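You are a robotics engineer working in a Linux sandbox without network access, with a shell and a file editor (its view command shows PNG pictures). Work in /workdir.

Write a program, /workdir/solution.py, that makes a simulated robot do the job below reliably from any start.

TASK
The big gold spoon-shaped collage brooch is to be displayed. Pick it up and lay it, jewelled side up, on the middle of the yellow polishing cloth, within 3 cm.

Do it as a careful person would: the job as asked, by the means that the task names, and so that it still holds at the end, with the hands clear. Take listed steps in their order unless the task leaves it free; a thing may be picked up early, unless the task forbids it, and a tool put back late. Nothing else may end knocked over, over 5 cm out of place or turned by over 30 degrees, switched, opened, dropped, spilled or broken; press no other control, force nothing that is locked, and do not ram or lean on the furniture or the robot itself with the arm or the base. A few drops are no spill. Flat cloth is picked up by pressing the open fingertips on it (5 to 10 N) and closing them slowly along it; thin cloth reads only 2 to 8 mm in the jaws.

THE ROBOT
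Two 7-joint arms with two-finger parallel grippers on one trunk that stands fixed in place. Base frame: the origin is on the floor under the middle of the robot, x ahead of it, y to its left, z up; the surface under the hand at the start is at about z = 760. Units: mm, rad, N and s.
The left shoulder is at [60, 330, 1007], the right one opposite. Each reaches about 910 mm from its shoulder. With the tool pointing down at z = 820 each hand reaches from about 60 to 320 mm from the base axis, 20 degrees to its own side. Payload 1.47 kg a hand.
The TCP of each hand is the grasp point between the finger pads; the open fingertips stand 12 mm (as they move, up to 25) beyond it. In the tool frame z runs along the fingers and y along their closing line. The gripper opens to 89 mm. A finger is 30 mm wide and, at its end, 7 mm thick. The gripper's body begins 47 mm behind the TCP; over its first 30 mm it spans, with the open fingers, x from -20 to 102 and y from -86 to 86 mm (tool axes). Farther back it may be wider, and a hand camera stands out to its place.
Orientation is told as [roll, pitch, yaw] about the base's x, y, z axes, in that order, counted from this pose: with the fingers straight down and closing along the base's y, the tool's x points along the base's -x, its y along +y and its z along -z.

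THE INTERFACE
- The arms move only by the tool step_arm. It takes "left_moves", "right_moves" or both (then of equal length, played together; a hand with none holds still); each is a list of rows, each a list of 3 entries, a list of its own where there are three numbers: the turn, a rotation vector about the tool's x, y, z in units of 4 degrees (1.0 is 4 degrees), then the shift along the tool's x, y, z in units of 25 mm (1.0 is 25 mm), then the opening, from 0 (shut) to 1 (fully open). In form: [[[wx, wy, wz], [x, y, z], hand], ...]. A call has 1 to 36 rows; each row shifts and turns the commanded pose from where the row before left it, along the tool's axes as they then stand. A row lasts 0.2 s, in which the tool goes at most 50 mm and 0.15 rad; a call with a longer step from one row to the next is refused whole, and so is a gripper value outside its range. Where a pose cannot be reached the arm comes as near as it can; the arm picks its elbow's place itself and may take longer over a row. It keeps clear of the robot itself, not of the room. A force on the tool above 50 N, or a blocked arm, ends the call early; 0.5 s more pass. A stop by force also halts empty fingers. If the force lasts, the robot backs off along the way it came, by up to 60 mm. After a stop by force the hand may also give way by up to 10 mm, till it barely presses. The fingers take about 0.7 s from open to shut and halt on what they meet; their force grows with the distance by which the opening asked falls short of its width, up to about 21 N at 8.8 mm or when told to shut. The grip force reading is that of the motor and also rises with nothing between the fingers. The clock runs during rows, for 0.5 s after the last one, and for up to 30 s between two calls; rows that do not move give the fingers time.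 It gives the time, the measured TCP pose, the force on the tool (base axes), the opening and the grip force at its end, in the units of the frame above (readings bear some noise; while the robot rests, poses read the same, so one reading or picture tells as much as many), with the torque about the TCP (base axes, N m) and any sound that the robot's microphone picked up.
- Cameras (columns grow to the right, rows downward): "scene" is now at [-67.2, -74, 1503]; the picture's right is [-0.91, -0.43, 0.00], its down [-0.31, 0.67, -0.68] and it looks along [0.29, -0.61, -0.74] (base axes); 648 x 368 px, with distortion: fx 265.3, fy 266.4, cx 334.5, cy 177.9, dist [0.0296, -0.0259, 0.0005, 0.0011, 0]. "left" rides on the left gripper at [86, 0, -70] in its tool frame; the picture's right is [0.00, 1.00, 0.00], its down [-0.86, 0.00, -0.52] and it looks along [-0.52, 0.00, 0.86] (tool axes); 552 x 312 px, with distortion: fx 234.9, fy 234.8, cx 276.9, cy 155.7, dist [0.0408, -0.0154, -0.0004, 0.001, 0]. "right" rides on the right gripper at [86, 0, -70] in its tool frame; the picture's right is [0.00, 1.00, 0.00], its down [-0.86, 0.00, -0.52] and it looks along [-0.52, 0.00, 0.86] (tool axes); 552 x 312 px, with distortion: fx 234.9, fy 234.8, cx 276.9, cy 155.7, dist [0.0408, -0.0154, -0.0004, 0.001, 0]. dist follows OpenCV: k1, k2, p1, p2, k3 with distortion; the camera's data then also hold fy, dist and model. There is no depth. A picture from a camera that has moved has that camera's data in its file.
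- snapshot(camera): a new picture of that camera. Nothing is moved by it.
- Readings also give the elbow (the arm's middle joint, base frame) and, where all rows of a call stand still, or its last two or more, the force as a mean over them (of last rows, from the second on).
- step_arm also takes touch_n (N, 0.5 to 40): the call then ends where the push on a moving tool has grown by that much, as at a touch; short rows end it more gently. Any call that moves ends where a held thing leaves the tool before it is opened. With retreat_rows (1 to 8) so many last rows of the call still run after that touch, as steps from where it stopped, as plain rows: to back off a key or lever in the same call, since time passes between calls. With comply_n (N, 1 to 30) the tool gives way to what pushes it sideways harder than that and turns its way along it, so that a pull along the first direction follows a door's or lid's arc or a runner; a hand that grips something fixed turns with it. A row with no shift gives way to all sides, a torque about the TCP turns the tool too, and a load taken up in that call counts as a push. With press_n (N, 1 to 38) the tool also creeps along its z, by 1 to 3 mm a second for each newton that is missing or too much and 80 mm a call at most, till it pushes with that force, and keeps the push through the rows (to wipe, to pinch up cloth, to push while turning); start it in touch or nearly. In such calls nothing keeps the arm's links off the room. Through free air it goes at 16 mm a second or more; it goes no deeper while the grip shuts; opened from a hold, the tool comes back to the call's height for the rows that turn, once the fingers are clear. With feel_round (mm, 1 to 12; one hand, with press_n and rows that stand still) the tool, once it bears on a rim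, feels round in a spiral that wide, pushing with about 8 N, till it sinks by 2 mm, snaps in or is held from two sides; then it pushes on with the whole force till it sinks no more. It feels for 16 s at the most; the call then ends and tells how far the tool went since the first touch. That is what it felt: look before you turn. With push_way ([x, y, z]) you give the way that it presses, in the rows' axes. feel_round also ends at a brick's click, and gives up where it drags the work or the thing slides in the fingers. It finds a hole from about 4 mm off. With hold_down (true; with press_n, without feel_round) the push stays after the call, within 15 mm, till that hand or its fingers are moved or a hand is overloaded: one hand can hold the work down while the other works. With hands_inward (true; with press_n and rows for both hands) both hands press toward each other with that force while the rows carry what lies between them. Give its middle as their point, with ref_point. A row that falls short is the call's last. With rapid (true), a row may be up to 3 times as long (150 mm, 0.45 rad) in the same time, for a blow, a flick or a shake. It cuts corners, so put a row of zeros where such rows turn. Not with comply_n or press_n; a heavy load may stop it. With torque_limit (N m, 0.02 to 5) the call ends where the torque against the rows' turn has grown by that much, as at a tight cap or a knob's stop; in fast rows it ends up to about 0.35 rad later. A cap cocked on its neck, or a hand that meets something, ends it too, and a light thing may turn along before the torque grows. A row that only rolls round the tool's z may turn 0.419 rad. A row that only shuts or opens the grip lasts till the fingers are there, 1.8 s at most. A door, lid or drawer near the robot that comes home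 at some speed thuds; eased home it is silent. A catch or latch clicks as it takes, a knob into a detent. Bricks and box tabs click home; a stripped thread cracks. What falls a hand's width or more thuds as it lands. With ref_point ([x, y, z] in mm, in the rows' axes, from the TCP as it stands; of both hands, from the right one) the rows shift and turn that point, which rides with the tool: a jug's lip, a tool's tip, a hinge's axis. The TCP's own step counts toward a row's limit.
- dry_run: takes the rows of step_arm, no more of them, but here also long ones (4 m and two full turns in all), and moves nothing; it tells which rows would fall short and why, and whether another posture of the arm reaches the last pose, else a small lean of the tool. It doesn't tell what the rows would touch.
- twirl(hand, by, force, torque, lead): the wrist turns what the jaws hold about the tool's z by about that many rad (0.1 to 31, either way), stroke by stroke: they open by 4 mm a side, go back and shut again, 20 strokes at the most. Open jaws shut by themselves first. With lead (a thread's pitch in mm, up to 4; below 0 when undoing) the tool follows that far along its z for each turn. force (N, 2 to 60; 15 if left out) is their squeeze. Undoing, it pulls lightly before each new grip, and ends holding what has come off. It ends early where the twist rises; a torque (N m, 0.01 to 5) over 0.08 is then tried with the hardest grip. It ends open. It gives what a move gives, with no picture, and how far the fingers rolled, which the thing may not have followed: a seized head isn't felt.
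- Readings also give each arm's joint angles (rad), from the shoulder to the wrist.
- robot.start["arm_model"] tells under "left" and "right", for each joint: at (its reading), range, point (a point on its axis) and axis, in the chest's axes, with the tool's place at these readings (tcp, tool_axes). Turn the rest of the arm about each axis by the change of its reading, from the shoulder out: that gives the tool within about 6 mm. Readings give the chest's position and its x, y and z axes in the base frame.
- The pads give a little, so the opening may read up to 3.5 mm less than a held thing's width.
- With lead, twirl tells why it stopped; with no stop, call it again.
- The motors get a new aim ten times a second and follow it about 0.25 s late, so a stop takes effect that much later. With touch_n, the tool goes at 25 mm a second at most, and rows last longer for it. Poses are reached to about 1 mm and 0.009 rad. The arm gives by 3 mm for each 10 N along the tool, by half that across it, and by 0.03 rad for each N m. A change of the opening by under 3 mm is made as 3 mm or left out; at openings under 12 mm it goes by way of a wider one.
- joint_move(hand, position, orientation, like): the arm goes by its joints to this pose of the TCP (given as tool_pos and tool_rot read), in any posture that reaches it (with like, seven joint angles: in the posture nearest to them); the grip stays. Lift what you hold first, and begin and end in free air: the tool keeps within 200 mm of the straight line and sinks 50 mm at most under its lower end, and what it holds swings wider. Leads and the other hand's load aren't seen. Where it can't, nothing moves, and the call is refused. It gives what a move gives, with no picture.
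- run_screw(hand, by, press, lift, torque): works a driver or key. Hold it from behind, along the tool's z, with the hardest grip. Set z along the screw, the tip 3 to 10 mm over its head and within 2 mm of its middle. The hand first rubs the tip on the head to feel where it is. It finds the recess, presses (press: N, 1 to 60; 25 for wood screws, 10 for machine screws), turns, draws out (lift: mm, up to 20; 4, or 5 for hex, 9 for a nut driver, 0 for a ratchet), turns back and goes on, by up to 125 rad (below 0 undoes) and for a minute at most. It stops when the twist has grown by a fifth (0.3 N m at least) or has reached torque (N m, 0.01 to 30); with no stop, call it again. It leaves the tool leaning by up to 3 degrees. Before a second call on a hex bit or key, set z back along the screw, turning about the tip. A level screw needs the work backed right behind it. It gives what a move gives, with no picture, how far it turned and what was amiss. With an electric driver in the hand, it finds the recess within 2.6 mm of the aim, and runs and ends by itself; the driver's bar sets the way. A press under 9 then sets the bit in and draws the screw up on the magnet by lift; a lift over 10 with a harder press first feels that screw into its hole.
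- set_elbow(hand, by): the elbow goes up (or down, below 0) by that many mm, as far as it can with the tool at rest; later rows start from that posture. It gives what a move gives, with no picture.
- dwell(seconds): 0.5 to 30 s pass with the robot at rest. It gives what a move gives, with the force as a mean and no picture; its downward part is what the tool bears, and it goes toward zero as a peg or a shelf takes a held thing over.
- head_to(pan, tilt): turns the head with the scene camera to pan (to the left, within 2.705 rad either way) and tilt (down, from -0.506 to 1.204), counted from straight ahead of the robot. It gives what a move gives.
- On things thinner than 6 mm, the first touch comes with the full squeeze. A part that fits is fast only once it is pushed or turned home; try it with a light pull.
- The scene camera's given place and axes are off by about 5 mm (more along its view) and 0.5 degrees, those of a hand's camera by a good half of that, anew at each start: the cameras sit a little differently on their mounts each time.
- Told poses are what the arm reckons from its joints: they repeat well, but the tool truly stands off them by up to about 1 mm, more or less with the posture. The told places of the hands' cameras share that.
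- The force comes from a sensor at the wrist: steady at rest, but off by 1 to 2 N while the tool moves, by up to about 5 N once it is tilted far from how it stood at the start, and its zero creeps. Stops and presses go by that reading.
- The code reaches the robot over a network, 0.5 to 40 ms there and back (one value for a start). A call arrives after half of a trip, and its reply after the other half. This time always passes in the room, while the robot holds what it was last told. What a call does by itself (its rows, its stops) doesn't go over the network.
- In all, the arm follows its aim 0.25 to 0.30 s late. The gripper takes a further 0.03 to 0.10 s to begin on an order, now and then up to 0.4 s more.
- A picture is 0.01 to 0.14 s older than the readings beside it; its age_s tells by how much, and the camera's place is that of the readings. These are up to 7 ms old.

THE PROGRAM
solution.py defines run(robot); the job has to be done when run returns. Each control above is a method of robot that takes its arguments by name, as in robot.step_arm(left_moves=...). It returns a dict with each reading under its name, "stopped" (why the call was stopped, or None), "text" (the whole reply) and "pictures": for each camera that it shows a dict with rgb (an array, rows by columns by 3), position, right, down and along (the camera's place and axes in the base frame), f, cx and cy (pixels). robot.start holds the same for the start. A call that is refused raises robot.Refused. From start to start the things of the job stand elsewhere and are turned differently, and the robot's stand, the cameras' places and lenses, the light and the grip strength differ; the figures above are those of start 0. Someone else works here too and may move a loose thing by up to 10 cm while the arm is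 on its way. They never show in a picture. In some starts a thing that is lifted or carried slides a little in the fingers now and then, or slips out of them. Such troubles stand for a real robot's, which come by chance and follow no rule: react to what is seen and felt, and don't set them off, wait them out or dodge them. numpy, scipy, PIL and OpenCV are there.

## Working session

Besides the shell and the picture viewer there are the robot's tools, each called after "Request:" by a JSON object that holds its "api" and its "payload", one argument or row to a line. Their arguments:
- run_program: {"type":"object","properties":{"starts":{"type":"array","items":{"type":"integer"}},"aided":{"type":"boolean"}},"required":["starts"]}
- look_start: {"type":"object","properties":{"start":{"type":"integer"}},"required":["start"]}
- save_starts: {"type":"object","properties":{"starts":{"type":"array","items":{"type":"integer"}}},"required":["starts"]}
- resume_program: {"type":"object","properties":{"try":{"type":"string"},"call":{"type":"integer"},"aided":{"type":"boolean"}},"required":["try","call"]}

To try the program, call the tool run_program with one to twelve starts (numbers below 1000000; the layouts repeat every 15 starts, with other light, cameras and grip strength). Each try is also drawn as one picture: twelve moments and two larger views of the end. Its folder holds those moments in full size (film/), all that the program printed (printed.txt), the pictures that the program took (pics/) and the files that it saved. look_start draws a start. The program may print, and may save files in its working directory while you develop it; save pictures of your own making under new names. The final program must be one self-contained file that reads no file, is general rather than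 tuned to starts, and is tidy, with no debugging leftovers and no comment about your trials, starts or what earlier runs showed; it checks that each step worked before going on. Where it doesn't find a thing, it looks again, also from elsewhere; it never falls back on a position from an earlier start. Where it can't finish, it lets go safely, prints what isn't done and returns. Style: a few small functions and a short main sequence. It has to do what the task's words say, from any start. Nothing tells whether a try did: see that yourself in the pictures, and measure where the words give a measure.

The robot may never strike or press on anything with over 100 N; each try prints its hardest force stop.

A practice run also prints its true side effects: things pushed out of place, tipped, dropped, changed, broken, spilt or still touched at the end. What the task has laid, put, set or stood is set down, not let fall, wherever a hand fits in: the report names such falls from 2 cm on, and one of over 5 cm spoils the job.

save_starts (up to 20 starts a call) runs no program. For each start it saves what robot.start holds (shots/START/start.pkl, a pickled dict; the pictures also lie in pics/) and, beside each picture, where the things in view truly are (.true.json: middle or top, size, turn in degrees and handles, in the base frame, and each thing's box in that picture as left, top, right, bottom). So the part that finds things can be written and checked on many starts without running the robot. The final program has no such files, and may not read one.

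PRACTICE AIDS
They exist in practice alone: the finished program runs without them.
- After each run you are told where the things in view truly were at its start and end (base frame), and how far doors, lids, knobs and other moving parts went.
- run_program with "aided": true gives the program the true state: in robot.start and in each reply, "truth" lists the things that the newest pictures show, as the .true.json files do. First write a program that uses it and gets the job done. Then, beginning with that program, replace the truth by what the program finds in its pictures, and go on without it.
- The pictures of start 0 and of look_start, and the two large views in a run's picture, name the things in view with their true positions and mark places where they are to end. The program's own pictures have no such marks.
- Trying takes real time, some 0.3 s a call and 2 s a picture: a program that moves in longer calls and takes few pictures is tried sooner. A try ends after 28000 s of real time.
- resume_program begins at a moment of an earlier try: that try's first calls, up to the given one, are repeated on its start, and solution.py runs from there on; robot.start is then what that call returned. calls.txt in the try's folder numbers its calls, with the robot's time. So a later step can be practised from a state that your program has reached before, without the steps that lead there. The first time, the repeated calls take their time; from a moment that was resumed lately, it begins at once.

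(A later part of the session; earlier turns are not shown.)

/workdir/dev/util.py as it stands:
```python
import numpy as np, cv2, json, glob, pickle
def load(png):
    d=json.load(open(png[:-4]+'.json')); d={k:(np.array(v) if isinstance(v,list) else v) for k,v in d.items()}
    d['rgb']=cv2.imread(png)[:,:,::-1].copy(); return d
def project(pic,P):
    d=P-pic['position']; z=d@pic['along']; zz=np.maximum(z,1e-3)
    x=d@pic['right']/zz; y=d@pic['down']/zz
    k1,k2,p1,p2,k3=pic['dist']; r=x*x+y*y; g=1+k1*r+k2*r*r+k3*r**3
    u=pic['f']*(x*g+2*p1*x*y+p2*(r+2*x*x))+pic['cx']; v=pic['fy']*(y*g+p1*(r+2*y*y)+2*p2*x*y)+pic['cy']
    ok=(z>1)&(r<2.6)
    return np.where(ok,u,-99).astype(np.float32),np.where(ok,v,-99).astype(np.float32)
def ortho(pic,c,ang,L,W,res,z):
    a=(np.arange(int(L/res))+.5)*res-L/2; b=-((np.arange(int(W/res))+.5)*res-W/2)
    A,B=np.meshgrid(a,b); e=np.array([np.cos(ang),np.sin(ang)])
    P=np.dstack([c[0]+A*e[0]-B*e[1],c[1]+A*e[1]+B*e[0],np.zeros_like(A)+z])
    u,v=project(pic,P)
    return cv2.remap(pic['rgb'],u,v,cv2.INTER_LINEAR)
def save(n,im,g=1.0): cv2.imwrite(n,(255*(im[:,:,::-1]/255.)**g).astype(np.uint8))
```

Request:
{"api": "run_program", "payload": {
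  "starts": [7,13,2,9,10,0],
  "aided": true
}}

```text
start 7: the program ran to its end; ended at 32 s after 25 calls; force stops 0; side effects: none; picture: runs/004_start7/film.png
truly, at the start (base frame, mm): spoon brooch middle [525.0, -415.0, 770.0], turned -90.0 degrees; polishing cloth middle [350.0, -401.0, 761.0], its own corners [[272.0, -337.0, 761.0], [286.0, -475.0, 761.0], [424.0, -460.0, 761.0], [409.0, -322.0, 761.0]], 94% lying open; wood blank middle [500.0, 0.0, 763.0], turned -87.0 degrees; sponge middle [600.0, 20.0, 776.0]; wood blank middle [500.0, 110.0, 763.0], turned -94.0 degrees; cement box flap middle [670.0, -154.0, 772.0], turned to -0.0 degrees (shut 0.0, open 150.0); glue brush middle [685.0, 80.0, 765.0], turned -82.0 degrees; brooch base middle [500.0, -655.0, 761.0], turned -90.0 degrees; cement box middle [717.0, -178.0, 784.0], turned -27.0 degrees; crystal cluster middle [624.0, -290.0, 765.0], turned -90.0 degrees; brooch base middle [503.0, -735.0, 761.0], turned -77.0 degrees; cabochon middle [601.0, -662.0, 768.0], turned -162.0 degrees; epoxy resin bottle cap middle [731.0, -448.0, 871.0], turned -88.0 degrees; glue jar lid middle [770.0, -237.0, 838.0], turned -52.0 degrees; scalloped plaque middle [807.0, -76.0, 762.0], turned -90.0 degrees; magnifying glass middle [790.0, 130.0, 769.0], turned -86.0 degrees
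truly, at the end (base frame, mm): spoon brooch middle [352.0, -399.0, 770.0], turned -96.0 degrees; polishing cloth middle [350.0, -401.0, 761.0], its own corners [[272.0, -337.0, 761.0], [286.0, -475.0, 761.0], [424.0, -460.0, 761.0], [409.0, -322.0, 761.0]], 94% lying open; wood blank middle [500.0, 110.0, 763.0], turned -94.0 degrees; brooch base middle [500.0, -655.0, 761.0], turned -90.0 degrees; paper sheet middle [630.0, -352.0, 760.0], its own corners [[491.0, -174.0, 760.0], [491.0, -530.0, 760.0], [770.0, -530.0, 760.0], [770.0, -174.0, 760.0]], 100% lying open; wood blank middle [500.0, 0.0, 763.0], turned -87.0 degrees; crystal cluster middle [624.0, -290.0, 765.0], turned -90.0 degrees; sponge middle [600.0, 20.0, 776.0]; cabochon middle [601.0, -662.0, 768.0], turned -162.0 degrees; epoxy resin bottle cap middle [731.0, -448.0, 871.0], turned -88.0 degrees; pliers middle [697.0, 318.0, 768.0], turned -85.0 degrees; glue brush middle [685.0, 80.0, 765.0], turned -82.0 degrees; epoxy resin bottle middle [731.0, -448.0, 818.0], turned -88.0 degrees; craft glue tube cap middle [724.0, -323.0, 782.0], turned -87.0 degrees; bead glue tube cap middle [736.0, -376.0, 770.0], turned -96.0 degrees
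truly, parts that move: cement box flap turns from 0 (shut) to 150 (open) degrees: -0 at the start, -0 to -0 on the way, -0 at the end
   snap over [525.0, -415.0, 770.0] -90.0 0 [350.0, -401.0, 761.0]
   snap over [525.0, -415.0, 770.0] -90.0 0 [350.0, -401.0, 761.0]
   snap close [525.0, -415.0, 770.0] -90.0 0 [350.0, -401.0, 761.0]
   snap pre [525.0, -415.0, 770.0] -90.0 0 [350.0, -401.0, 761.0]
touch 14.3 [541.5, -413.0, 780.9] [-0.007, 0.0, 0.394] F [0.1, -0.1, 0.6] open 64.1 0.2 stopped in row 10 (right hand): the force on the tool changed by as mu []
up 15.1 [540.8, -412.7, 785.0] [0.005, -0.002, 0.387] F [-0.1, -0.2, 0.1] open 64.1 0.1  []
shut 17.8 [540.9, -412.8, 785.1] [0.007, -0.002, 0.386] F [0.0, -0.4, 0.1] open 38.2 27.7  []
   snap shut [526.0, -413.0, 770.0] -97.0 0 [350.0, -401.0, 761.0]
lift 19.4 [541.5, -412.4, 817.9] [0.0, 0.006, 0.386] F [0.4, 0.0, -0.8] open 38.2 27.8  []
   snap lift [527.0, -413.0, 803.0] -97.0 1 [350.0, -401.0, 761.0]
carry 21.8 [366.1, -398.5, 817.3] [-0.002, -0.002, 0.394] F [0.0, -0.2, -0.6] open 38.2 27.6  []
   snap carry [351.0, -399.0, 802.0] -96.0 1 [350.0, -401.0, 761.0]
down 26.9 [366.8, -399.0, 786.2] [-0.002, -0.002, 0.394] F [0.2, 0.1, 0.8] open 38.2 27.4 stopped in row 23 (right hand): the force on the tool changed by as mu []
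   snap down [352.0, -399.0, 770.0] -96.0 1 [350.0, -401.0, 761.0]
open 29.3 [366.6, -399.0, 786.1] [-0.002, -0.002, 0.394] F [-0.3, 0.1, 0.0] open 64.4 0.1  []
   snap end [352.0, -399.0, 770.0] -96.0 0 [350.0, -401.0, 761.0]
DONE

start 13: the program ran to its end; ended at 35 s after 25 calls; force stops 0; side effects: none; picture: runs/004_start13/film.png
truly, at the start (base frame, mm): spoon brooch middle [700.0, -487.0, 770.0], turned -90.0 degrees; polishing cloth middle [350.0, -351.0, 761.0], its own corners [[272.0, -287.0, 761.0], [286.0, -425.0, 761.0], [424.0, -410.0, 761.0], [409.0, -272.0, 761.0]], 94% lying open; wood blank middle [500.0, 50.0, 763.0], turned -87.0 degrees; cement box flap middle [670.0, -104.0, 771.0], turned to -0.0 degrees (shut 0.0, open 150.0); sponge middle [600.0, 70.0, 776.0]; cement box middle [717.0, -128.0, 783.0], turned -27.0 degrees; crystal cluster middle [624.0, -240.0, 765.0], turned -90.0 degrees; glue jar lid middle [770.0, -187.0, 838.0], turned -52.0 degrees; wood blank middle [500.0, 160.0, 763.0], turned -94.0 degrees; white glue jar middle [770.0, -187.0, 801.0], turned -52.0 degrees; paper sheet middle [630.0, -302.0, 760.0], its own corners [[491.0, -124.0, 760.0], [491.0, -480.0, 760.0], [770.0, -480.0, 760.0], [770.0, -124.0, 760.0]], 100% lying open; glue brush middle [685.0, 130.0, 765.0], turned -82.0 degrees; craft glue tube cap middle [724.0, -273.0, 782.0], turned -87.0 degrees; brooch base middle [500.0, -605.0, 761.0], turned -90.0 degrees; scalloped plaque middle [807.0, -26.0, 762.0], turned -90.0 degrees; epoxy resin bottle cap middle [731.0, -398.0, 871.0], turned -88.0 degrees
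truly, at the end (base frame, mm): spoon brooch middle [350.0, -350.0, 770.0], turned -93.0 degrees; polishing cloth middle [350.0, -351.0, 761.0], its own corners [[272.0, -287.0, 761.0], [286.0, -425.0, 761.0], [424.0, -410.0, 761.0], [409.0, -272.0, 761.0]], 94% lying open; wood blank middle [500.0, 160.0, 763.0], turned -94.0 degrees; wood blank middle [500.0, 50.0, 763.0], turned -87.0 degrees; brooch base middle [500.0, -605.0, 761.0], turned -90.0 degrees; paper sheet middle [630.0, -302.0, 760.0], its own corners [[491.0, -124.0, 760.0], [491.0, -480.0, 760.0], [770.0, -480.0, 760.0], [770.0, -124.0, 760.0]], 100% lying open; sponge middle [600.0, 70.0, 776.0]; crystal cluster middle [624.0, -240.0, 765.0], turned -90.0 degrees; cabochon middle [601.0, -612.0, 768.0], turned -162.0 degrees; glue brush middle [685.0, 130.0, 765.0], turned -82.0 degrees; epoxy resin bottle cap middle [732.0, -398.0, 871.0], turned -88.0 degrees; epoxy resin bottle middle [732.0, -398.0, 818.0], turned -88.0 degrees; craft glue tube cap middle [724.0, -273.0, 782.0], turned -87.0 degrees; pliers middle [697.0, 368.0, 768.0], turned -85.0 degrees; bead glue tube cap middle [736.0, -326.0, 770.0], turned -96.0 degrees; metal leaf middle [598.0, -665.0, 767.0], turned 66.0 degrees
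truly, parts that move: cement box flap turns from 0 (shut) to 150 (open) degrees: -0 at the start, -0 to -0 on the way, -0 at the end
   snap over [700.0, -487.0, 770.0] -90.0 0 [350.0, -351.0, 761.0]
   snap over [700.0, -487.0, 770.0] -90.0 0 [350.0, -351.0, 761.0]
   snap close [700.0, -487.0, 770.0] -90.0 0 [350.0, -351.0, 761.0]
   snap pre [700.0, -487.0, 770.0] -90.0 0 [350.0, -351.0, 761.0]
touch 15.1 [717.1, -484.8, 781.0] [0.0, 0.004, 0.384] F [0.0, -0.3, 0.5] open 63.9 0.4 stopped in row 10 (right hand): the force on the tool changed by as mu []
up 15.8 [715.5, -484.7, 784.9] [-0.002, -0.009, 0.393] F [0.0, -0.3, -0.2] open 63.9 0.0  []
shut 18.6 [715.6, -484.2, 786.2] [-0.002, -0.009, 0.393] F [-0.2, 0.0, 0.0] open 39.3 26.6  []
   snap shut [700.0, -488.0, 770.0] -92.0 1 [350.0, -351.0, 761.0]
lift 19.9 [716.7, -485.3, 817.1] [-0.002, 0.004, 0.393] F [0.2, 0.0, -0.7] open 39.3 26.5  []
   snap lift [701.0, -489.0, 801.0] -92.0 1 [350.0, -351.0, 761.0]
carry 24.3 [366.7, -347.6, 817.8] [0.002, -0.005, 0.386] F [-0.2, 0.1, -0.4] open 38.7 26.0  []
   snap carry [351.0, -350.0, 802.0] -92.0 1 [350.0, -351.0, 761.0]
down 29.7 [366.6, -347.4, 786.4] [0.007, 0.0, 0.394] F [-0.1, -0.3, 0.0] open 38.7 25.3 stopped in row 24 (right hand): the force on the tool changed by as mu []
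   snap down [350.0, -350.0, 771.0] -93.0 1 [350.0, -351.0, 761.0]
open 31.9 [365.9, -347.1, 786.4] [0.002, 0.007, 0.394] F [0.0, -0.1, 0.0] open 63.6 0.1  []
   snap end [350.0, -350.0, 770.0] -93.0 0 [350.0, -351.0, 761.0]
DONE

start 2: the program ran to its end; ended at 80 s after 48 calls; force stops 0; side effects: none; picture: runs/004_start2/film.png
truly, at the start (base frame, mm): spoon brooch middle [729.0, -432.0, 770.0], turned -90.0 degrees; polishing cloth middle [400.0, -301.0, 761.0], its own corners [[322.0, -237.0, 761.0], [336.0, -375.0, 761.0], [474.0, -360.0, 761.0], [459.0, -222.0, 761.0]], 94% lying open; wood blank middle [550.0, 100.0, 763.0], turned -87.0 degrees; sponge middle [650.0, 120.0, 776.0]; wood blank middle [550.0, 210.0, 763.0], turned -94.0 degrees; brooch base middle [550.0, -555.0, 761.0], turned -90.0 degrees; cement box flap middle [720.0, -54.0, 771.0], turned to -0.0 degrees (shut 0.0, open 150.0); brooch base middle [553.0, -635.0, 761.0], turned -77.0 degrees; crystal cluster middle [674.0, -190.0, 765.0], turned -90.0 degrees; cement box middle [767.0, -78.0, 783.0], turned -27.0 degrees; cabochon middle [651.0, -562.0, 768.0], turned -162.0 degrees; glue brush middle [735.0, 180.0, 765.0], turned -82.0 degrees; brooch base middle [556.0, -715.0, 761.0], turned -64.0 degrees; glue jar lid middle [820.0, -137.0, 838.0], turned -52.0 degrees; metal leaf middle [648.0, -615.0, 767.0], turned 66.0 degrees; paper sheet middle [680.0, -252.0, 760.0], its own corners [[541.0, -75.0, 760.0], [541.0, -430.0, 760.0], [820.0, -430.0, 760.0], [820.0, -75.0, 760.0]], 100% lying open
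truly, at the end (base frame, mm): spoon brooch middle [404.0, -309.0, 770.0], turned -99.0 degrees; polishing cloth middle [404.0, -309.0, 761.0], its own corners [[330.0, -239.0, 761.0], [334.0, -378.0, 761.0], [473.0, -377.0, 761.0], [469.0, -236.0, 761.0]], 97% lying open; wood blank middle [550.0, 210.0, 763.0], turned -94.0 degrees; wood blank middle [550.0, 100.0, 763.0], turned -87.0 degrees; brooch base middle [550.0, -555.0, 761.0], turned -90.0 degrees; paper sheet middle [680.0, -252.0, 760.0], its own corners [[541.0, -74.0, 760.0], [541.0, -430.0, 760.0], [820.0, -430.0, 760.0], [820.0, -75.0, 760.0]], 100% lying open; crystal cluster middle [674.0, -190.0, 765.0], turned -90.0 degrees; sponge middle [650.0, 120.0, 776.0]; cabochon middle [651.0, -562.0, 768.0], turned -162.0 degrees; brooch base middle [553.0, -635.0, 761.0], turned -77.0 degrees; epoxy resin bottle cap middle [781.0, -348.0, 871.0], turned -88.0 degrees; epoxy resin bottle middle [781.0, -348.0, 818.0], turned -88.0 degrees; craft glue tube cap middle [774.0, -223.0, 782.0], turned -87.0 degrees; metal leaf middle [648.0, -615.0, 767.0], turned 66.0 degrees; bead glue tube cap middle [786.0, -277.0, 770.0], turned -96.0 degrees; glue brush middle [735.0, 180.0, 765.0], turned -82.0 degrees
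truly, parts that move: cement box flap turns from 0 (shut) to 150 (open) degrees: -0 at the start, -0 to -0 on the way, -0 at the end
[729.0, -432.0, 770.0] -90.0 0 [400.0, -301.0, 761.0]
touch 15.0 [745.7, -429.1, 780.9] [0.0, -0.002, 0.391] F [0.1, 0.1, 0.8] open 64.0 0.2 stopped in row 11 (right hand): the force on the tool changed by as mu []
up 15.8 [744.9, -430.1, 784.9] [0.0, -0.002, 0.382] F [0.3, 0.3, 0.0] open 64.0 0.1  []
shut 17.9 [744.9, -430.1, 785.0] [0.0, -0.002, 0.384] F [0.3, 0.1, 0.4] open 39.0 20.3  []
   snap shut [730.0, -432.0, 770.0] -93.0 1 [400.0, -301.0, 761.0]
lift 19.5 [745.8, -429.2, 819.1] [0.0, -0.002, 0.391] F [-0.1, 0.2, -0.3] open 38.7 20.0  []
   snap lift [730.0, -431.0, 802.0] -94.0 3 [400.0, -301.0, 761.0]
carry 21.7 [602.0, -374.2, 818.7] [0.003, 0.005, 0.391] F [-0.1, -0.3, 0.0] open 22.7 2.4 stopped in row 8 (right hand): the held thing left the tool; the comma []
   snap carry [642.0, -394.0, 770.0] -93.0 0 [400.0, -301.0, 761.0]
down 46.8 [448.7, -314.8, 785.9] [0.004, 0.005, 0.393] F [-0.3, 0.1, 0.5] open 0.0 17.4 stopped in row 7 (right hand): the force on the tool changed by as muc []
   snap down [642.0, -394.0, 770.0] -93.0 0 [400.0, -300.0, 761.0]
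open 49.6 [448.8, -315.0, 785.7] [0.004, 0.005, 0.393] F [0.0, 0.2, 0.2] open 63.7 0.1  []
   snap end [642.0, -394.0, 770.0] -93.0 0 [404.0, -309.0, 761.0]
   snap close [642.0, -394.0, 770.0] -93.0 0 [404.0, -309.0, 761.0]
   snap pre [642.0, -394.0, 770.0] -93.0 0 [404.0, -309.0, 761.0]
touch 61.4 [658.4, -392.5, 781.5] [0.002, 0.0, 0.339] F [0.1, 0.4, 0.5] open 64.0 0.5 stopped in row 10 (right hand): the force on the tool changed by as mu []
up 62.1 [658.3, -392.4, 785.9] [0.004, -0.002, 0.339] F [-0.1, 0.5, 0.1] open 63.7 0.1  []
shut 64.9 [657.9, -392.9, 785.9] [-0.003, 0.005, 0.34] F [0.0, 0.3, 0.0] open 39.0 20.5  []
   snap shut [642.0, -395.0, 770.0] -95.0 0 [404.0, -309.0, 761.0]
lift 66.5 [658.4, -391.9, 818.4] [0.004, -0.002, 0.332] F [-0.3, 0.4, -0.8] open 38.7 20.6  []
   snap lift [642.0, -393.0, 802.0] -96.0 1 [404.0, -309.0, 761.0]
carry 69.7 [420.2, -308.4, 817.6] [-0.003, 0.0, 0.339] F [0.0, 0.0, -0.4] open 38.4 19.7  []
   snap carry [404.0, -309.0, 800.0] -98.0 3 [404.0, -309.0, 761.0]
down 75.0 [420.3, -308.4, 786.0] [0.002, -0.005, 0.338] F [-0.2, 0.2, 0.2] open 38.4 19.6 stopped in row 23 (right hand): the force on the tool changed by as mu []
   snap down [404.0, -309.0, 770.0] -99.0 0 [404.0, -309.0, 761.0]
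open 77.4 [420.3, -308.4, 785.9] [0.001, -0.003, 0.34] F [0.0, 0.1, -0.2] open 64.3 0.0  []
   snap end [404.0, -309.0, 770.0] -99.0 0 [404.0, -309.0, 761.0]
DONE

start 9: the program ran to its end; ended at 77 s after 69 calls; force stops 0; side effects: none; picture: runs/004_start9/film.png
truly, at the start (base frame, mm): spoon brooch middle [558.0, -121.0, 770.0], turned -90.0 degrees; polishing cloth middle [350.0, -351.0, 761.0], its own corners [[272.0, -287.0, 761.0], [286.0, -425.0, 761.0], [424.0, -410.0, 761.0], [409.0, -272.0, 761.0]], 94% lying open; wood blank middle [500.0, 50.0, 763.0], turned -87.0 degrees; sponge middle [600.0, 70.0, 776.0]; wood blank middle [500.0, 160.0, 763.0], turned -94.0 degrees; cement box flap middle [670.0, -104.0, 771.0], turned to -0.0 degrees (shut 0.0, open 150.0); crystal cluster middle [624.0, -240.0, 765.0], turned -90.0 degrees; cement box middle [717.0, -128.0, 783.0], turned -27.0 degrees; glue brush middle [685.0, 130.0, 765.0], turned -82.0 degrees; brooch base middle [500.0, -605.0, 761.0], turned -90.0 degrees; glue jar lid middle [770.0, -187.0, 838.0], turned -52.0 degrees; paper sheet middle [630.0, -302.0, 760.0], its own corners [[491.0, -124.0, 760.0], [491.0, -480.0, 760.0], [770.0, -480.0, 760.0], [770.0, -124.0, 760.0]], 100% lying open; epoxy resin bottle cap middle [731.0, -398.0, 871.0], turned -88.0 degrees; white glue jar middle [770.0, -187.0, 801.0], turned -52.0 degrees; craft glue tube cap middle [724.0, -273.0, 782.0], turned -87.0 degrees; cabochon middle [601.0, -612.0, 768.0], turned -162.0 degrees
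truly, at the end (base frame, mm): spoon brooch middle [350.0, -349.0, 770.0], turned -110.0 degrees; polishing cloth middle [350.0, -351.0, 761.0], its own corners [[272.0, -287.0, 761.0], [286.0, -425.0, 761.0], [424.0, -410.0, 761.0], [409.0, -272.0, 761.0]], 94% lying open; wood blank middle [500.0, 160.0, 763.0], turned -94.0 degrees; wood blank middle [500.0, 50.0, 763.0], turned -87.0 degrees; brooch base middle [500.0, -605.0, 761.0], turned -90.0 degrees; paper sheet middle [630.0, -302.0, 760.0], its own corners [[491.0, -124.0, 760.0], [491.0, -480.0, 760.0], [770.0, -480.0, 760.0], [770.0, -124.0, 760.0]], 100% lying open; sponge middle [600.0, 70.0, 776.0]; crystal cluster middle [624.0, -240.0, 765.0], turned -90.0 degrees; glue brush middle [685.0, 130.0, 765.0], turned -82.0 degrees; epoxy resin bottle cap middle [731.0, -398.0, 871.0], turned -88.0 degrees; cabochon middle [601.0, -612.0, 768.0], turned -162.0 degrees; brooch base middle [503.0, -685.0, 761.0], turned -77.0 degrees; epoxy resin bottle middle [731.0, -398.0, 818.0], turned -88.0 degrees; craft glue tube cap middle [724.0, -273.0, 782.0], turned -86.0 degrees; pliers middle [697.0, 368.0, 768.0], turned -85.0 degrees; bead glue tube cap middle [736.0, -326.0, 770.0], turned -96.0 degrees
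truly, parts that move: cement box flap turns from 0 (shut) to 150 (open) degrees: -0 at the start, -0 to -0 on the way, -0 at the end
 open 38.0 27.4  []
   snap shut [543.0, -139.0, 770.0] -95.0 0 [350.0, -351.0, 761.0]
lift 35.3 [557.4, -137.4, 815.5] [-0.003, 0.0, 0.405] F [0.2, -0.2, 0.0] open 0.0 20.2 stopped in row 5 (right hand): the held thing left the tool; the comma []
   snap lift [546.0, -135.0, 770.0] -96.0 0 [350.0, -351.0, 761.0]
LOST
   snap lost [546.0, -135.0, 770.0] -96.0 0 [350.0, -351.0, 761.0]
   snap close [546.0, -135.0, 770.0] -96.0 0 [350.0, -351.0, 761.0]
   snap pre [546.0, -135.0, 770.0] -96.0 0 [350.0, -351.0, 761.0]
touch 44.6 [563.0, -134.6, 779.1] [0.0, 0.0, 0.288] F [-0.2, 0.4, 1.1] open 63.8 0.1 stopped in row 10 (right hand): the force on the tool changed by as mu []
up 45.4 [562.0, -134.1, 783.6] [0.0, 0.0, 0.288] F [0.2, -0.1, 0.2] open 63.8 0.1  []
shut 47.7 [562.0, -134.2, 783.7] [0.002, -0.002, 0.288] F [0.2, -0.2, 0.1] open 38.4 27.6  []
   snap shut [547.0, -133.0, 770.0] -102.0 1 [350.0, -351.0, 761.0]
lift 49.6 [562.9, -134.3, 816.0] [-0.004, 0.003, 0.279] F [0.0, -0.1, 0.2] open 0.0 21.0 stopped in row 5 (right hand): the held thing left the tool; the comma []
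   snap lift [554.0, -130.0, 770.0] -104.0 1 [350.0, -351.0, 761.0]
LOST
   snap lost [554.0, -130.0, 770.0] -104.0 1 [350.0, -351.0, 761.0]
   snap close [554.0, -130.0, 770.0] -104.0 1 [350.0, -351.0, 761.0]
   snap pre [554.0, -130.0, 770.0] -104.0 1 [350.0, -351.0, 761.0]
touch 59.1 [570.7, -130.6, 779.0] [-0.002, -0.003, 0.148] F [-0.4, 0.2, 0.9] open 63.8 0.1 stopped in row 11 (right hand): the force on the tool changed by as mu []
up 59.9 [570.1, -132.3, 783.6] [0.005, 0.002, 0.14] F [0.0, 0.0, -0.1] open 63.8 0.1  []
shut 62.6 [570.1, -132.3, 783.9] [0.005, 0.002, 0.14] F [0.1, 0.1, 0.1] open 38.0 27.3  []
   snap shut [555.0, -129.0, 770.0] -110.0 1 [350.0, -351.0, 761.0]
lift 64.2 [570.5, -132.0, 815.7] [0.0, 0.007, 0.149] F [0.2, -0.1, -0.8] open 38.0 27.4  []
   snap lift [555.0, -129.0, 802.0] -110.0 1 [350.0, -351.0, 761.0]
carry 68.0 [366.5, -351.8, 814.5] [0.0, -0.004, 0.142] F [0.0, -0.1, -0.9] open 38.0 27.2  []
   snap carry [350.0, -348.0, 798.0] -110.0 1 [350.0, -351.0, 761.0]
down 72.7 [366.4, -352.0, 786.8] [0.002, -0.004, 0.15] F [0.0, 0.0, -0.1] open 38.0 27.9 stopped in row 21 (right hand): the force on the tool changed by as mu []
   snap down [350.0, -349.0, 771.0] -110.0 1 [350.0, -351.0, 761.0]
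open 74.4 [366.6, -352.0, 786.8] [0.002, -0.004, 0.15] F [-0.1, -0.2, 0.3] open 64.2 0.0  []
   snap end [350.0, -349.0, 770.0] -110.0 0 [350.0, -351.0, 761.0]
DONE

start 10: the program ran to its end; ended at 33 s after 25 calls; force stops 0; side effects: none; picture: runs/004_start10/film.png
truly, at the start (base frame, mm): spoon brooch middle [439.0, -273.0, 770.0], turned -90.0 degrees; polishing cloth middle [350.0, -401.0, 761.0], its own corners [[272.0, -337.0, 761.0], [286.0, -475.0, 761.0], [424.0, -460.0, 761.0], [409.0, -322.0, 761.0]], 94% lying open; wood blank middle [500.0, 0.0, 763.0], turned -87.0 degrees; sponge middle [600.0, 20.0, 776.0]; wood blank middle [500.0, 110.0, 763.0], turned -94.0 degrees; cement box flap middle [670.0, -154.0, 771.0], turned to -0.0 degrees (shut 0.0, open 150.0); brooch base middle [500.0, -655.0, 761.0], turned -90.0 degrees; epoxy resin bottle cap middle [731.0, -448.0, 871.0], turned -88.0 degrees; crystal cluster middle [624.0, -290.0, 765.0], turned -90.0 degrees; cement box middle [717.0, -178.0, 783.0], turned -27.0 degrees; glue brush middle [685.0, 80.0, 765.0], turned -82.0 degrees; paper sheet middle [630.0, -352.0, 760.0], its own corners [[491.0, -174.0, 760.0], [491.0, -530.0, 760.0], [770.0, -530.0, 760.0], [770.0, -174.0, 760.0]], 100% lying open; glue jar lid middle [770.0, -237.0, 838.0], turned -52.0 degrees; cabochon middle [601.0, -662.0, 768.0], turned -162.0 degrees; brooch base middle [503.0, -735.0, 761.0], turned -77.0 degrees; epoxy resin bottle middle [731.0, -448.0, 818.0], turned -88.0 degrees
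truly, at the end (base frame, mm): spoon brooch middle [351.0, -399.0, 770.0], turned -97.0 degrees; polishing cloth middle [350.0, -401.0, 761.0], its own corners [[272.0, -337.0, 761.0], [286.0, -475.0, 761.0], [424.0, -460.0, 761.0], [409.0, -322.0, 761.0]], 94% lying open; wood blank middle [500.0, 110.0, 763.0], turned -94.0 degrees; brooch base middle [500.0, -655.0, 761.0], turned -90.0 degrees; paper sheet middle [630.0, -352.0, 760.0], its own corners [[491.0, -174.0, 760.0], [491.0, -530.0, 760.0], [770.0, -530.0, 760.0], [770.0, -174.0, 760.0]], 100% lying open; wood blank middle [500.0, 0.0, 763.0], turned -87.0 degrees; crystal cluster middle [624.0, -290.0, 765.0], turned -90.0 degrees; sponge middle [600.0, 20.0, 776.0]; cabochon middle [601.0, -662.0, 768.0], turned -162.0 degrees; epoxy resin bottle cap middle [732.0, -448.0, 871.0], turned -88.0 degrees; pliers middle [697.0, 318.0, 768.0], turned -85.0 degrees; glue brush middle [685.0, 80.0, 765.0], turned -82.0 degrees; epoxy resin bottle middle [732.0, -448.0, 818.0], turned -88.0 degrees; craft glue tube cap middle [724.0, -323.0, 782.0], turned -87.0 degrees; bead glue tube cap middle [736.0, -376.0, 770.0], turned -96.0 degrees
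truly, parts that move: cement box flap turns from 0 (shut) to 150 (open) degrees: -0 at the start, -0 to -0 on the way, -0 at the end
   snap over [439.0, -273.0, 770.0] -90.0 0 [350.0, -401.0, 761.0]
   snap over [439.0, -273.0, 770.0] -90.0 0 [350.0, -401.0, 761.0]
   snap close [439.0, -273.0, 770.0] -90.0 0 [350.0, -401.0, 761.0]
   snap pre [439.0, -273.0, 770.0] -90.0 0 [350.0, -401.0, 761.0]
touch 16.2 [455.2, -271.1, 780.4] [-0.002, -0.005, 0.391] F [-0.2, 0.0, 0.3] open 63.9 0.1 stopped in row 10 (right hand): the force on the tool changed by as mu []
up 16.9 [455.2, -270.9, 784.2] [0.003, 0.002, 0.391] F [0.1, 0.3, 0.1] open 63.9 0.1  []
shut 19.2 [455.4, -271.1, 784.3] [0.002, 0.0, 0.391] F [0.3, 0.1, -0.1] open 38.4 27.4  []
   snap shut [440.0, -272.0, 770.0] -97.0 0 [350.0, -401.0, 761.0]
lift 20.8 [455.1, -270.3, 817.8] [0.003, 0.0, 0.391] F [0.3, 0.2, -0.7] open 38.4 27.1  []
   snap lift [440.0, -271.0, 803.0] -97.0 0 [350.0, -401.0, 761.0]
carry 22.9 [365.5, -398.1, 817.5] [-0.002, 0.004, 0.384] F [0.4, 0.3, -0.6] open 38.4 27.9  []
   snap carry [350.0, -398.0, 803.0] -97.0 0 [350.0, -401.0, 761.0]
down 28.1 [366.2, -398.6, 785.8] [-0.007, -0.003, 0.391] F [0.1, 0.4, -0.4] open 38.4 27.4 stopped in row 23 (right hand): the force on the tool changed by as mu []
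   snap down [351.0, -399.0, 771.0] -97.0 1 [350.0, -401.0, 761.0]
open 30.3 [366.2, -398.6, 785.8] [-0.002, -0.007, 0.391] F [0.1, 0.5, -0.3] open 63.6 0.1  []
   snap end [351.0, -399.0, 770.0] -97.0 0 [350.0, -401.0, 761.0]
DONE

start 0: the program ran to its end; ended at 34 s after 25 calls; force stops 0; side effects: none; picture: runs/004_start0/film.png
truly, at the start (base frame, mm): spoon brooch middle [677.0, -492.0, 770.0], turned -90.0 degrees; polishing cloth middle [350.0, -351.0, 761.0], its own corners [[272.0, -287.0, 761.0], [286.0, -425.0, 761.0], [424.0, -410.0, 761.0], [409.0, -272.0, 761.0]], 94% lying open; wood blank middle [500.0, 50.0, 763.0], turned -87.0 degrees; sponge middle [600.0, 70.0, 776.0]; cement box flap middle [670.0, -104.0, 771.0], turned to -0.0 degrees (shut 0.0, open 150.0); brooch base middle [500.0, -605.0, 761.0], turned -90.0 degrees; crystal cluster middle [624.0, -240.0, 765.0], turned -90.0 degrees; wood blank middle [500.0, 160.0, 763.0], turned -94.0 degrees; cement box middle [717.0, -128.0, 783.0], turned -27.0 degrees; paper sheet middle [630.0, -302.0, 760.0], its own corners [[491.0, -124.0, 760.0], [491.0, -480.0, 760.0], [770.0, -480.0, 760.0], [770.0, -124.0, 760.0]], 100% lying open; brooch base middle [503.0, -685.0, 761.0], turned -77.0 degrees; glue jar lid middle [770.0, -187.0, 838.0], turned -52.0 degrees; cabochon middle [601.0, -612.0, 768.0], turned -162.0 degrees; white glue jar middle [770.0, -187.0, 801.0], turned -52.0 degrees; glue brush middle [685.0, 130.0, 765.0], turned -82.0 degrees; craft glue tube cap middle [724.0, -273.0, 782.0], turned -87.0 degrees
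truly, at the end (base frame, mm): spoon brooch middle [350.0, -349.0, 770.0], turned -96.0 degrees; polishing cloth middle [350.0, -351.0, 761.0], its own corners [[272.0, -287.0, 761.0], [286.0, -425.0, 761.0], [425.0, -411.0, 761.0], [409.0, -272.0, 761.0]], 95% lying open; wood blank middle [500.0, 160.0, 763.0], turned -94.0 degrees; wood blank middle [500.0, 50.0, 763.0], turned -87.0 degrees; brooch base middle [500.0, -605.0, 761.0], turned -90.0 degrees; paper sheet middle [630.0, -302.0, 760.0], its own corners [[491.0, -124.0, 760.0], [491.0, -480.0, 760.0], [770.0, -480.0, 760.0], [770.0, -124.0, 760.0]], 100% lying open; sponge middle [600.0, 70.0, 776.0]; crystal cluster middle [624.0, -240.0, 765.0], turned -90.0 degrees; cabochon middle [601.0, -612.0, 768.0], turned -162.0 degrees; epoxy resin bottle cap middle [731.0, -398.0, 871.0], turned -88.0 degrees; glue brush middle [685.0, 130.0, 765.0], turned -82.0 degrees; epoxy resin bottle middle [732.0, -398.0, 818.0], turned -88.0 degrees; craft glue tube cap middle [724.0, -273.0, 782.0], turned -87.0 degrees; pliers middle [697.0, 368.0, 768.0], turned -85.0 degrees; bead glue tube cap middle [736.0, -326.0, 770.0], turned -96.0 degrees; metal leaf middle [598.0, -665.0, 767.0], turned 66.0 degrees
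truly, parts that move: cement box flap turns from 0 (shut) to 150 (open) degrees: -0 at the start, -0 to -0 on the way, -0 at the end
   snap over [677.0, -492.0, 770.0] -90.0 0 [350.0, -351.0, 761.0]
   snap over [677.0, -492.0, 770.0] -90.0 0 [350.0, -351.0, 761.0]
   snap close [677.0, -492.0, 770.0] -90.0 0 [350.0, -351.0, 761.0]
   snap pre [677.0, -492.0, 770.0] -90.0 0 [350.0, -351.0, 761.0]
touch 15.0 [693.0, -489.6, 780.7] [0.007, 0.0, 0.389] F [0.0, 0.1, 0.4] open 63.9 0.1 stopped in row 11 (right hand): the force on the tool changed by as mu []
up 15.7 [693.4, -489.7, 785.0] [-0.002, 0.0, 0.389] F [0.5, 0.0, -0.4] open 63.9 0.1  []
shut 18.4 [693.4, -489.4, 785.0] [-0.002, 0.0, 0.389] F [0.6, 0.0, -0.4] open 38.4 20.2  []
   snap shut [678.0, -491.0, 770.0] -96.0 1 [350.0, -351.0, 761.0]
lift 20.0 [693.3, -489.1, 817.6] [-0.002, 0.0, 0.389] F [0.4, 0.3, -0.9] open 38.4 20.8  []
   snap lift [678.0, -491.0, 803.0] -96.0 1 [350.0, -351.0, 761.0]
carry 24.1 [366.9, -350.8, 818.1] [0.002, -0.003, 0.387] F [0.3, 0.0, -0.6] open 38.4 20.8  []
   snap carry [351.0, -352.0, 802.0] -96.0 2 [350.0, -351.0, 761.0]
down 29.3 [365.8, -347.7, 785.9] [0.002, 0.005, 0.398] F [0.6, 0.0, -0.4] open 38.4 20.8 stopped in row 23 (right hand): the force on the tool changed by as mu []
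   snap down [349.0, -349.0, 771.0] -96.0 1 [350.0, -351.0, 761.0]
open 31.5 [366.1, -348.1, 785.8] [0.002, 0.005, 0.398] F [0.4, 0.2, 0.0] open 63.9 0.0  []
   snap end [350.0, -349.0, 770.0] -96.0 0 [350.0, -351.0, 761.0]
DONE
```

```bash
cd /workdir; head -32 runs/004_start9/printed.txt | cut -c1-135; cd dev; python3 -c "
from util import *
ims=[]
for s in (9,2):
  L=pickle.load(open(f'../runs/004_start{s}/log.pkl','rb'))
  for l in L:
    if l['tag'] in('shut','lift'):
        im=l['pic']['rgb'][60:,180:380].copy(); im=cv2.resize(im,None,fx=1.4,fy=1.4,interpolation=cv2.INTER_CUBIC); cv2.putText(im,f'{s} '+l['tag'],(5,20),0,0.6,(0,255,0),1); ims.append(im)
save('v.png',np.vstack([np.hstack(ims[:6]),np.hstack(ims[6:12])]),0.6)
"
```

```text
   snap over [558.0, -121.0, 770.0] -90.0 0 [350.0, -351.0, 761.0]
   snap over [558.0, -121.0, 770.0] -90.0 0 [350.0, -351.0, 761.0]
   snap close [558.0, -121.0, 770.0] -90.0 0 [350.0, -351.0, 761.0]
   snap pre [558.0, -121.0, 770.0] -90.0 0 [350.0, -351.0, 761.0]
touch 14.7 [574.2, -118.9, 778.5] [-0.007, 0.0, 0.391] F [0.0, -0.2, 0.5] open 63.8 0.5 stopped in row 12 (right hand): the force on th
up 15.5 [573.2, -118.4, 783.0] [0.005, -0.005, 0.391] F [-0.2, 0.0, 0.2] open 63.8 0.0  []
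shut 18.2 [574.0, -118.9, 784.1] [0.007, -0.005, 0.391] F [-0.4, 0.0, 2.8] open 38.4 27.4  []
   snap shut [558.0, -121.0, 770.0] -95.0 1 [350.0, -351.0, 761.0]
lift 19.6 [574.7, -118.1, 814.1] [0.002, 0.003, 0.391] F [-0.3, -0.3, -0.9] open 38.4 27.6  []
   snap lift [558.0, -120.0, 800.0] -95.0 1 [350.0, -351.0, 761.0]
carry 20.8 [537.9, -157.4, 815.3] [0.0, 0.005, 0.393] F [-0.3, 0.0, 0.3] open 0.0 20.4 stopped in row 3 (right hand): the held thing le
   snap carry [541.0, -140.0, 770.0] -89.0 0 [350.0, -351.0, 761.0]
LOST
   snap lost [541.0, -140.0, 770.0] -89.0 0 [350.0, -351.0, 761.0]
   snap close [541.0, -140.0, 770.0] -89.0 0 [350.0, -351.0, 761.0]
   snap pre [541.0, -140.0, 770.0] -89.0 0 [350.0, -351.0, 761.0]
touch 30.1 [558.0, -136.2, 779.1] [-0.002, -0.002, 0.409] F [-0.3, 0.3, 0.9] open 63.5 0.2 stopped in row 12 (right hand): the force on
up 30.8 [556.3, -137.5, 783.7] [0.007, 0.002, 0.409] F [-0.1, 0.2, 0.2] open 63.5 0.1  []
shut 33.5 [556.7, -137.9, 784.0] [0.007, 0.002, 0.409] F [-0.1, 0.2, 0.4] open 38.0 27.4  []
   snap shut [543.0, -139.0, 770.0] -95.0 0 [350.0, -351.0, 761.0]
lift 35.3 [557.4, -137.4, 815.5] [-0.003, 0.0, 0.405] F [0.2, -0.2, 0.0] open 0.0 20.2 stopped in row 5 (right hand): the held thing le
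   snap lift [546.0, -135.0, 770.0] -96.0 0 [350.0, -351.0, 761.0]
LOST
   snap lost [546.0, -135.0, 770.0] -96.0 0 [350.0, -351.0, 761.0]
   snap close [546.0, -135.0, 770.0] -96.0 0 [350.0, -351.0, 761.0]
   snap pre [546.0, -135.0, 770.0] -96.0 0 [350.0, -351.0, 761.0]
touch 44.6 [563.0, -134.6, 779.1] [0.0, 0.0, 0.288] F [-0.2, 0.4, 1.1] open 63.8 0.1 stopped in row 10 (right hand): the force on the t
up 45.4 [562.0, -134.1, 783.6] [0.0, 0.0, 0.288] F [0.2, -0.1, 0.2] open 63.8 0.1  []
shut 47.7 [562.0, -134.2, 783.7] [0.002, -0.002, 0.288] F [0.2, -0.2, 0.1] open 38.4 27.6  []
   snap shut [547.0, -133.0, 770.0] -102.0 1 [350.0, -351.0, 761.0]
lift 49.6 [562.9, -134.3, 816.0] [-0.004, 0.003, 0.279] F [0.0, -0.1, 0.2] open 0.0 21.0 stopped in row 5 (right hand): the held thing 
   snap lift [554.0, -130.0, 770.0] -104.0 1 [350.0, -351.0, 761.0]
```

View /workdir/dev/v.png

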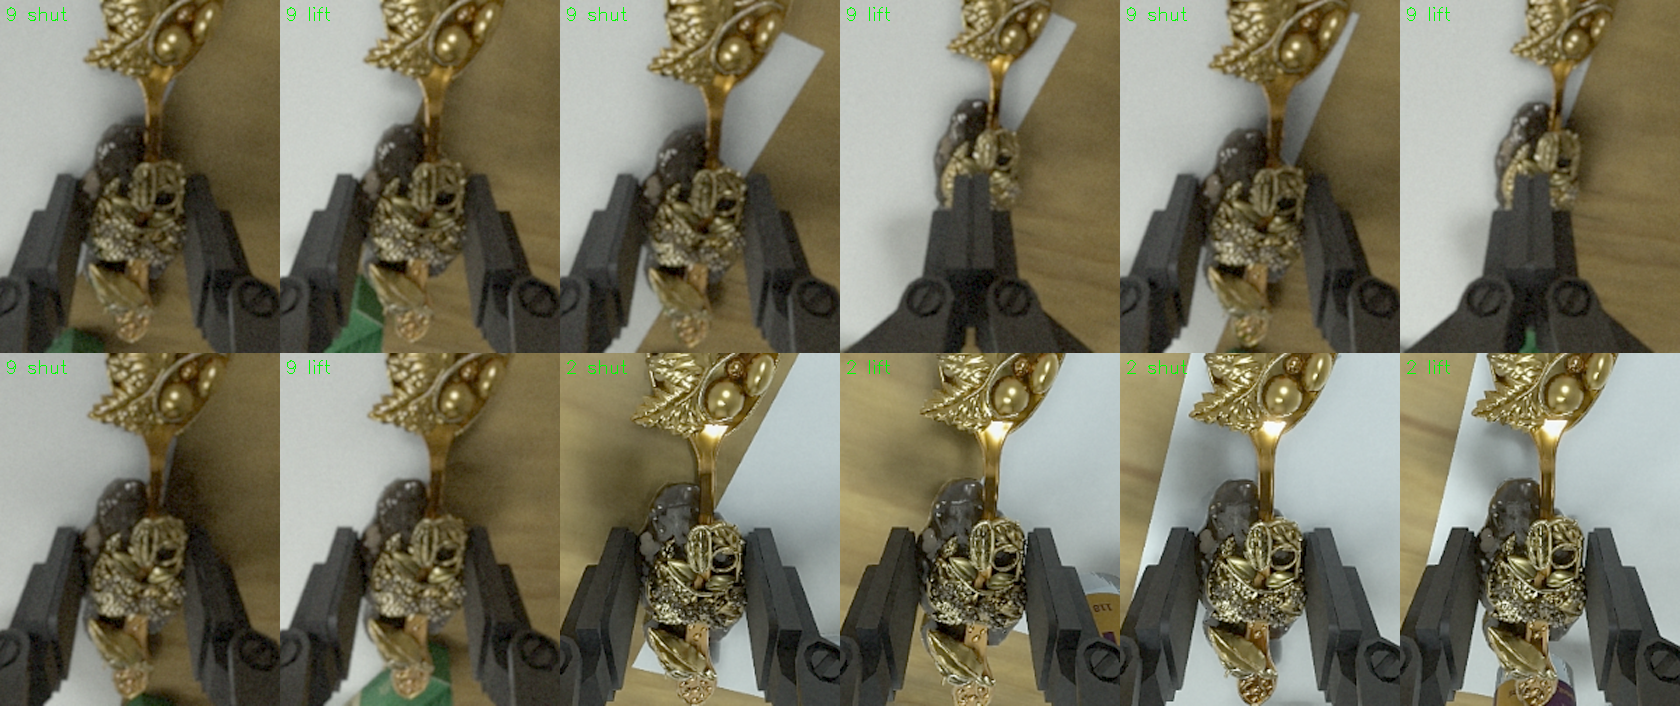

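Request:
{"api": "save_starts", "payload": {
  "starts": [15,16,17,18,19,20,21,22,23,24,25,26,27,28,29,30,31,32,33,34]
}}

```text
shots/15: start.pkl, pics/000_scene.true.json, pics/000_right.true.json, pics/000_left.true.json
shots/16: start.pkl, pics/000_scene.true.json, pics/000_right.true.json, pics/000_left.true.json
shots/17: start.pkl, pics/000_scene.true.json, pics/000_right.true.json, pics/000_left.true.json
shots/18: start.pkl, pics/000_scene.true.json, pics/000_right.true.json, pics/000_left.true.json
shots/19: start.pkl, pics/000_scene.true.json, pics/000_right.true.json, pics/000_left.true.json
shots/20: start.pkl, pics/000_scene.true.json, pics/000_right.true.json, pics/000_left.true.json
shots/21: start.pkl, pics/000_scene.true.json, pics/000_right.true.json, pics/000_left.true.json
shots/22: start.pkl, pics/000_scene.true.json, pics/000_right.true.json, pics/000_left.true.json
shots/23: start.pkl, pics/000_scene.true.json, pics/000_right.true.json, pics/000_left.true.json
shots/24: start.pkl, pics/000_scene.true.json, pics/000_right.true.json, pics/000_left.true.json
shots/25: start.pkl, pics/000_scene.true.json, pics/000_right.true.json, pics/000_left.true.json
shots/26: start.pkl, pics/000_scene.true.json, pics/000_right.true.json, pics/000_left.true.json
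shots/27: start.pkl, pics/000_scene.true.json, pics/000_right.true.json, pics/000_left.true.json
shots/28: start.pkl, pics/000_scene.true.json, pics/000_right.true.json, pics/000_left.true.json
shots/29: start.pkl, pics/000_scene.true.json, pics/000_right.true.json, pics/000_left.true.json
shots/30: start.pkl, pics/000_scene.true.json, pics/000_right.true.json, pics/000_left.true.json
shots/31: start.pkl, pics/000_scene.true.json, pics/000_right.true.json, pics/000_left.true.json
shots/32: start.pkl, pics/000_scene.true.json, pics/000_right.true.json, pics/000_left.true.json
shots/33: start.pkl, pics/000_scene.true.json, pics/000_right.true.json, pics/000_left.true.json
shots/34: start.pkl, pics/000_scene.true.json, pics/000_right.true.json, pics/000_left.true.json
```

Request:
{"api": "save_starts", "payload": {
  "starts": [35,36,37,38,39,40,41,42,43,44,45,46,47,48,49,50,51,52,53,54]
}}

```text
shots/35: start.pkl, pics/000_scene.true.json, pics/000_right.true.json, pics/000_left.true.json
shots/36: start.pkl, pics/000_scene.true.json, pics/000_right.true.json, pics/000_left.true.json
shots/37: start.pkl, pics/000_scene.true.json, pics/000_right.true.json, pics/000_left.true.json
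shots/38: start.pkl, pics/000_scene.true.json, pics/000_right.true.json, pics/000_left.true.json
shots/39: start.pkl, pics/000_scene.true.json, pics/000_right.true.json, pics/000_left.true.json
shots/40: start.pkl, pics/000_scene.true.json, pics/000_right.true.json, pics/000_left.true.json
shots/41: start.pkl, pics/000_scene.true.json, pics/000_right.true.json, pics/000_left.true.json
shots/42: start.pkl, pics/000_scene.true.json, pics/000_right.true.json, pics/000_left.true.json
shots/43: start.pkl, pics/000_scene.true.json, pics/000_right.true.json, pics/000_left.true.json
shots/44: start.pkl, pics/000_scene.true.json, pics/000_right.true.json, pics/000_left.true.json
shots/45: start.pkl, pics/000_scene.true.json, pics/000_right.true.json, pics/000_left.true.json
shots/46: start.pkl, pics/000_scene.true.json, pics/000_right.true.json, pics/000_left.true.json
shots/47: start.pkl, pics/000_scene.true.json, pics/000_right.true.json, pics/000_left.true.json
shots/48: start.pkl, pics/000_scene.true.json, pics/000_right.true.json, pics/000_left.true.json
shots/49: start.pkl, pics/000_scene.true.json, pics/000_right.true.json, pics/000_left.true.json
shots/50: start.pkl, pics/000_scene.true.json, pics/000_right.true.json, pics/000_left.true.json
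shots/51: start.pkl, pics/000_scene.true.json, pics/000_right.true.json, pics/000_left.true.json
shots/52: start.pkl, pics/000_scene.true.json, pics/000_right.true.json, pics/000_left.true.json
shots/53: start.pkl, pics/000_scene.true.json, pics/000_right.true.json, pics/000_left.true.json
shots/54: start.pkl, pics/000_scene.true.json, pics/000_right.true.json, pics/000_left.true.json
```

Request:
{"api": "save_starts", "payload": {
  "starts": [55,56,57,58,59,60,61,62,63,64,65,66,67,68,69,70,71,72,73,74]
}}

```text
shots/55: start.pkl, pics/000_scene.true.json, pics/000_right.true.json, pics/000_left.true.json
shots/56: start.pkl, pics/000_scene.true.json, pics/000_right.true.json, pics/000_left.true.json
shots/57: start.pkl, pics/000_scene.true.json, pics/000_right.true.json, pics/000_left.true.json
shots/58: start.pkl, pics/000_scene.true.json, pics/000_right.true.json, pics/000_left.true.json
shots/59: start.pkl, pics/000_scene.true.json, pics/000_right.true.json, pics/000_left.true.json
shots/60: start.pkl, pics/000_scene.true.json, pics/000_right.true.json, pics/000_left.true.json
shots/61: start.pkl, pics/000_scene.true.json, pics/000_right.true.json, pics/000_left.true.json
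shots/62: start.pkl, pics/000_scene.true.json, pics/000_right.true.json, pics/000_left.true.json
shots/63: start.pkl, pics/000_scene.true.json, pics/000_right.true.json, pics/000_left.true.json
shots/64: start.pkl, pics/000_scene.true.json, pics/000_right.true.json, pics/000_left.true.json
shots/65: start.pkl, pics/000_scene.true.json, pics/000_right.true.json, pics/000_left.true.json
shots/66: start.pkl, pics/000_scene.true.json, pics/000_right.true.json, pics/000_left.true.json
shots/67: start.pkl, pics/000_scene.true.json, pics/000_right.true.json, pics/000_left.true.json
shots/68: start.pkl, pics/000_scene.true.json, pics/000_right.true.json, pics/000_left.true.json
shots/69: start.pkl, pics/000_scene.true.json, pics/000_right.true.json, pics/000_left.true.json
shots/70: start.pkl, pics/000_scene.true.json, pics/000_right.true.json, pics/000_left.true.json
shots/71: start.pkl, pics/000_scene.true.json, pics/000_right.true.json, pics/000_left.true.json
shots/72: start.pkl, pics/000_scene.true.json, pics/000_right.true.json, pics/000_left.true.json
shots/73: start.pkl, pics/000_scene.true.json, pics/000_right.true.json, pics/000_left.true.json
shots/74: start.pkl, pics/000_scene.true.json, pics/000_right.true.json, pics/000_left.true.json
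```

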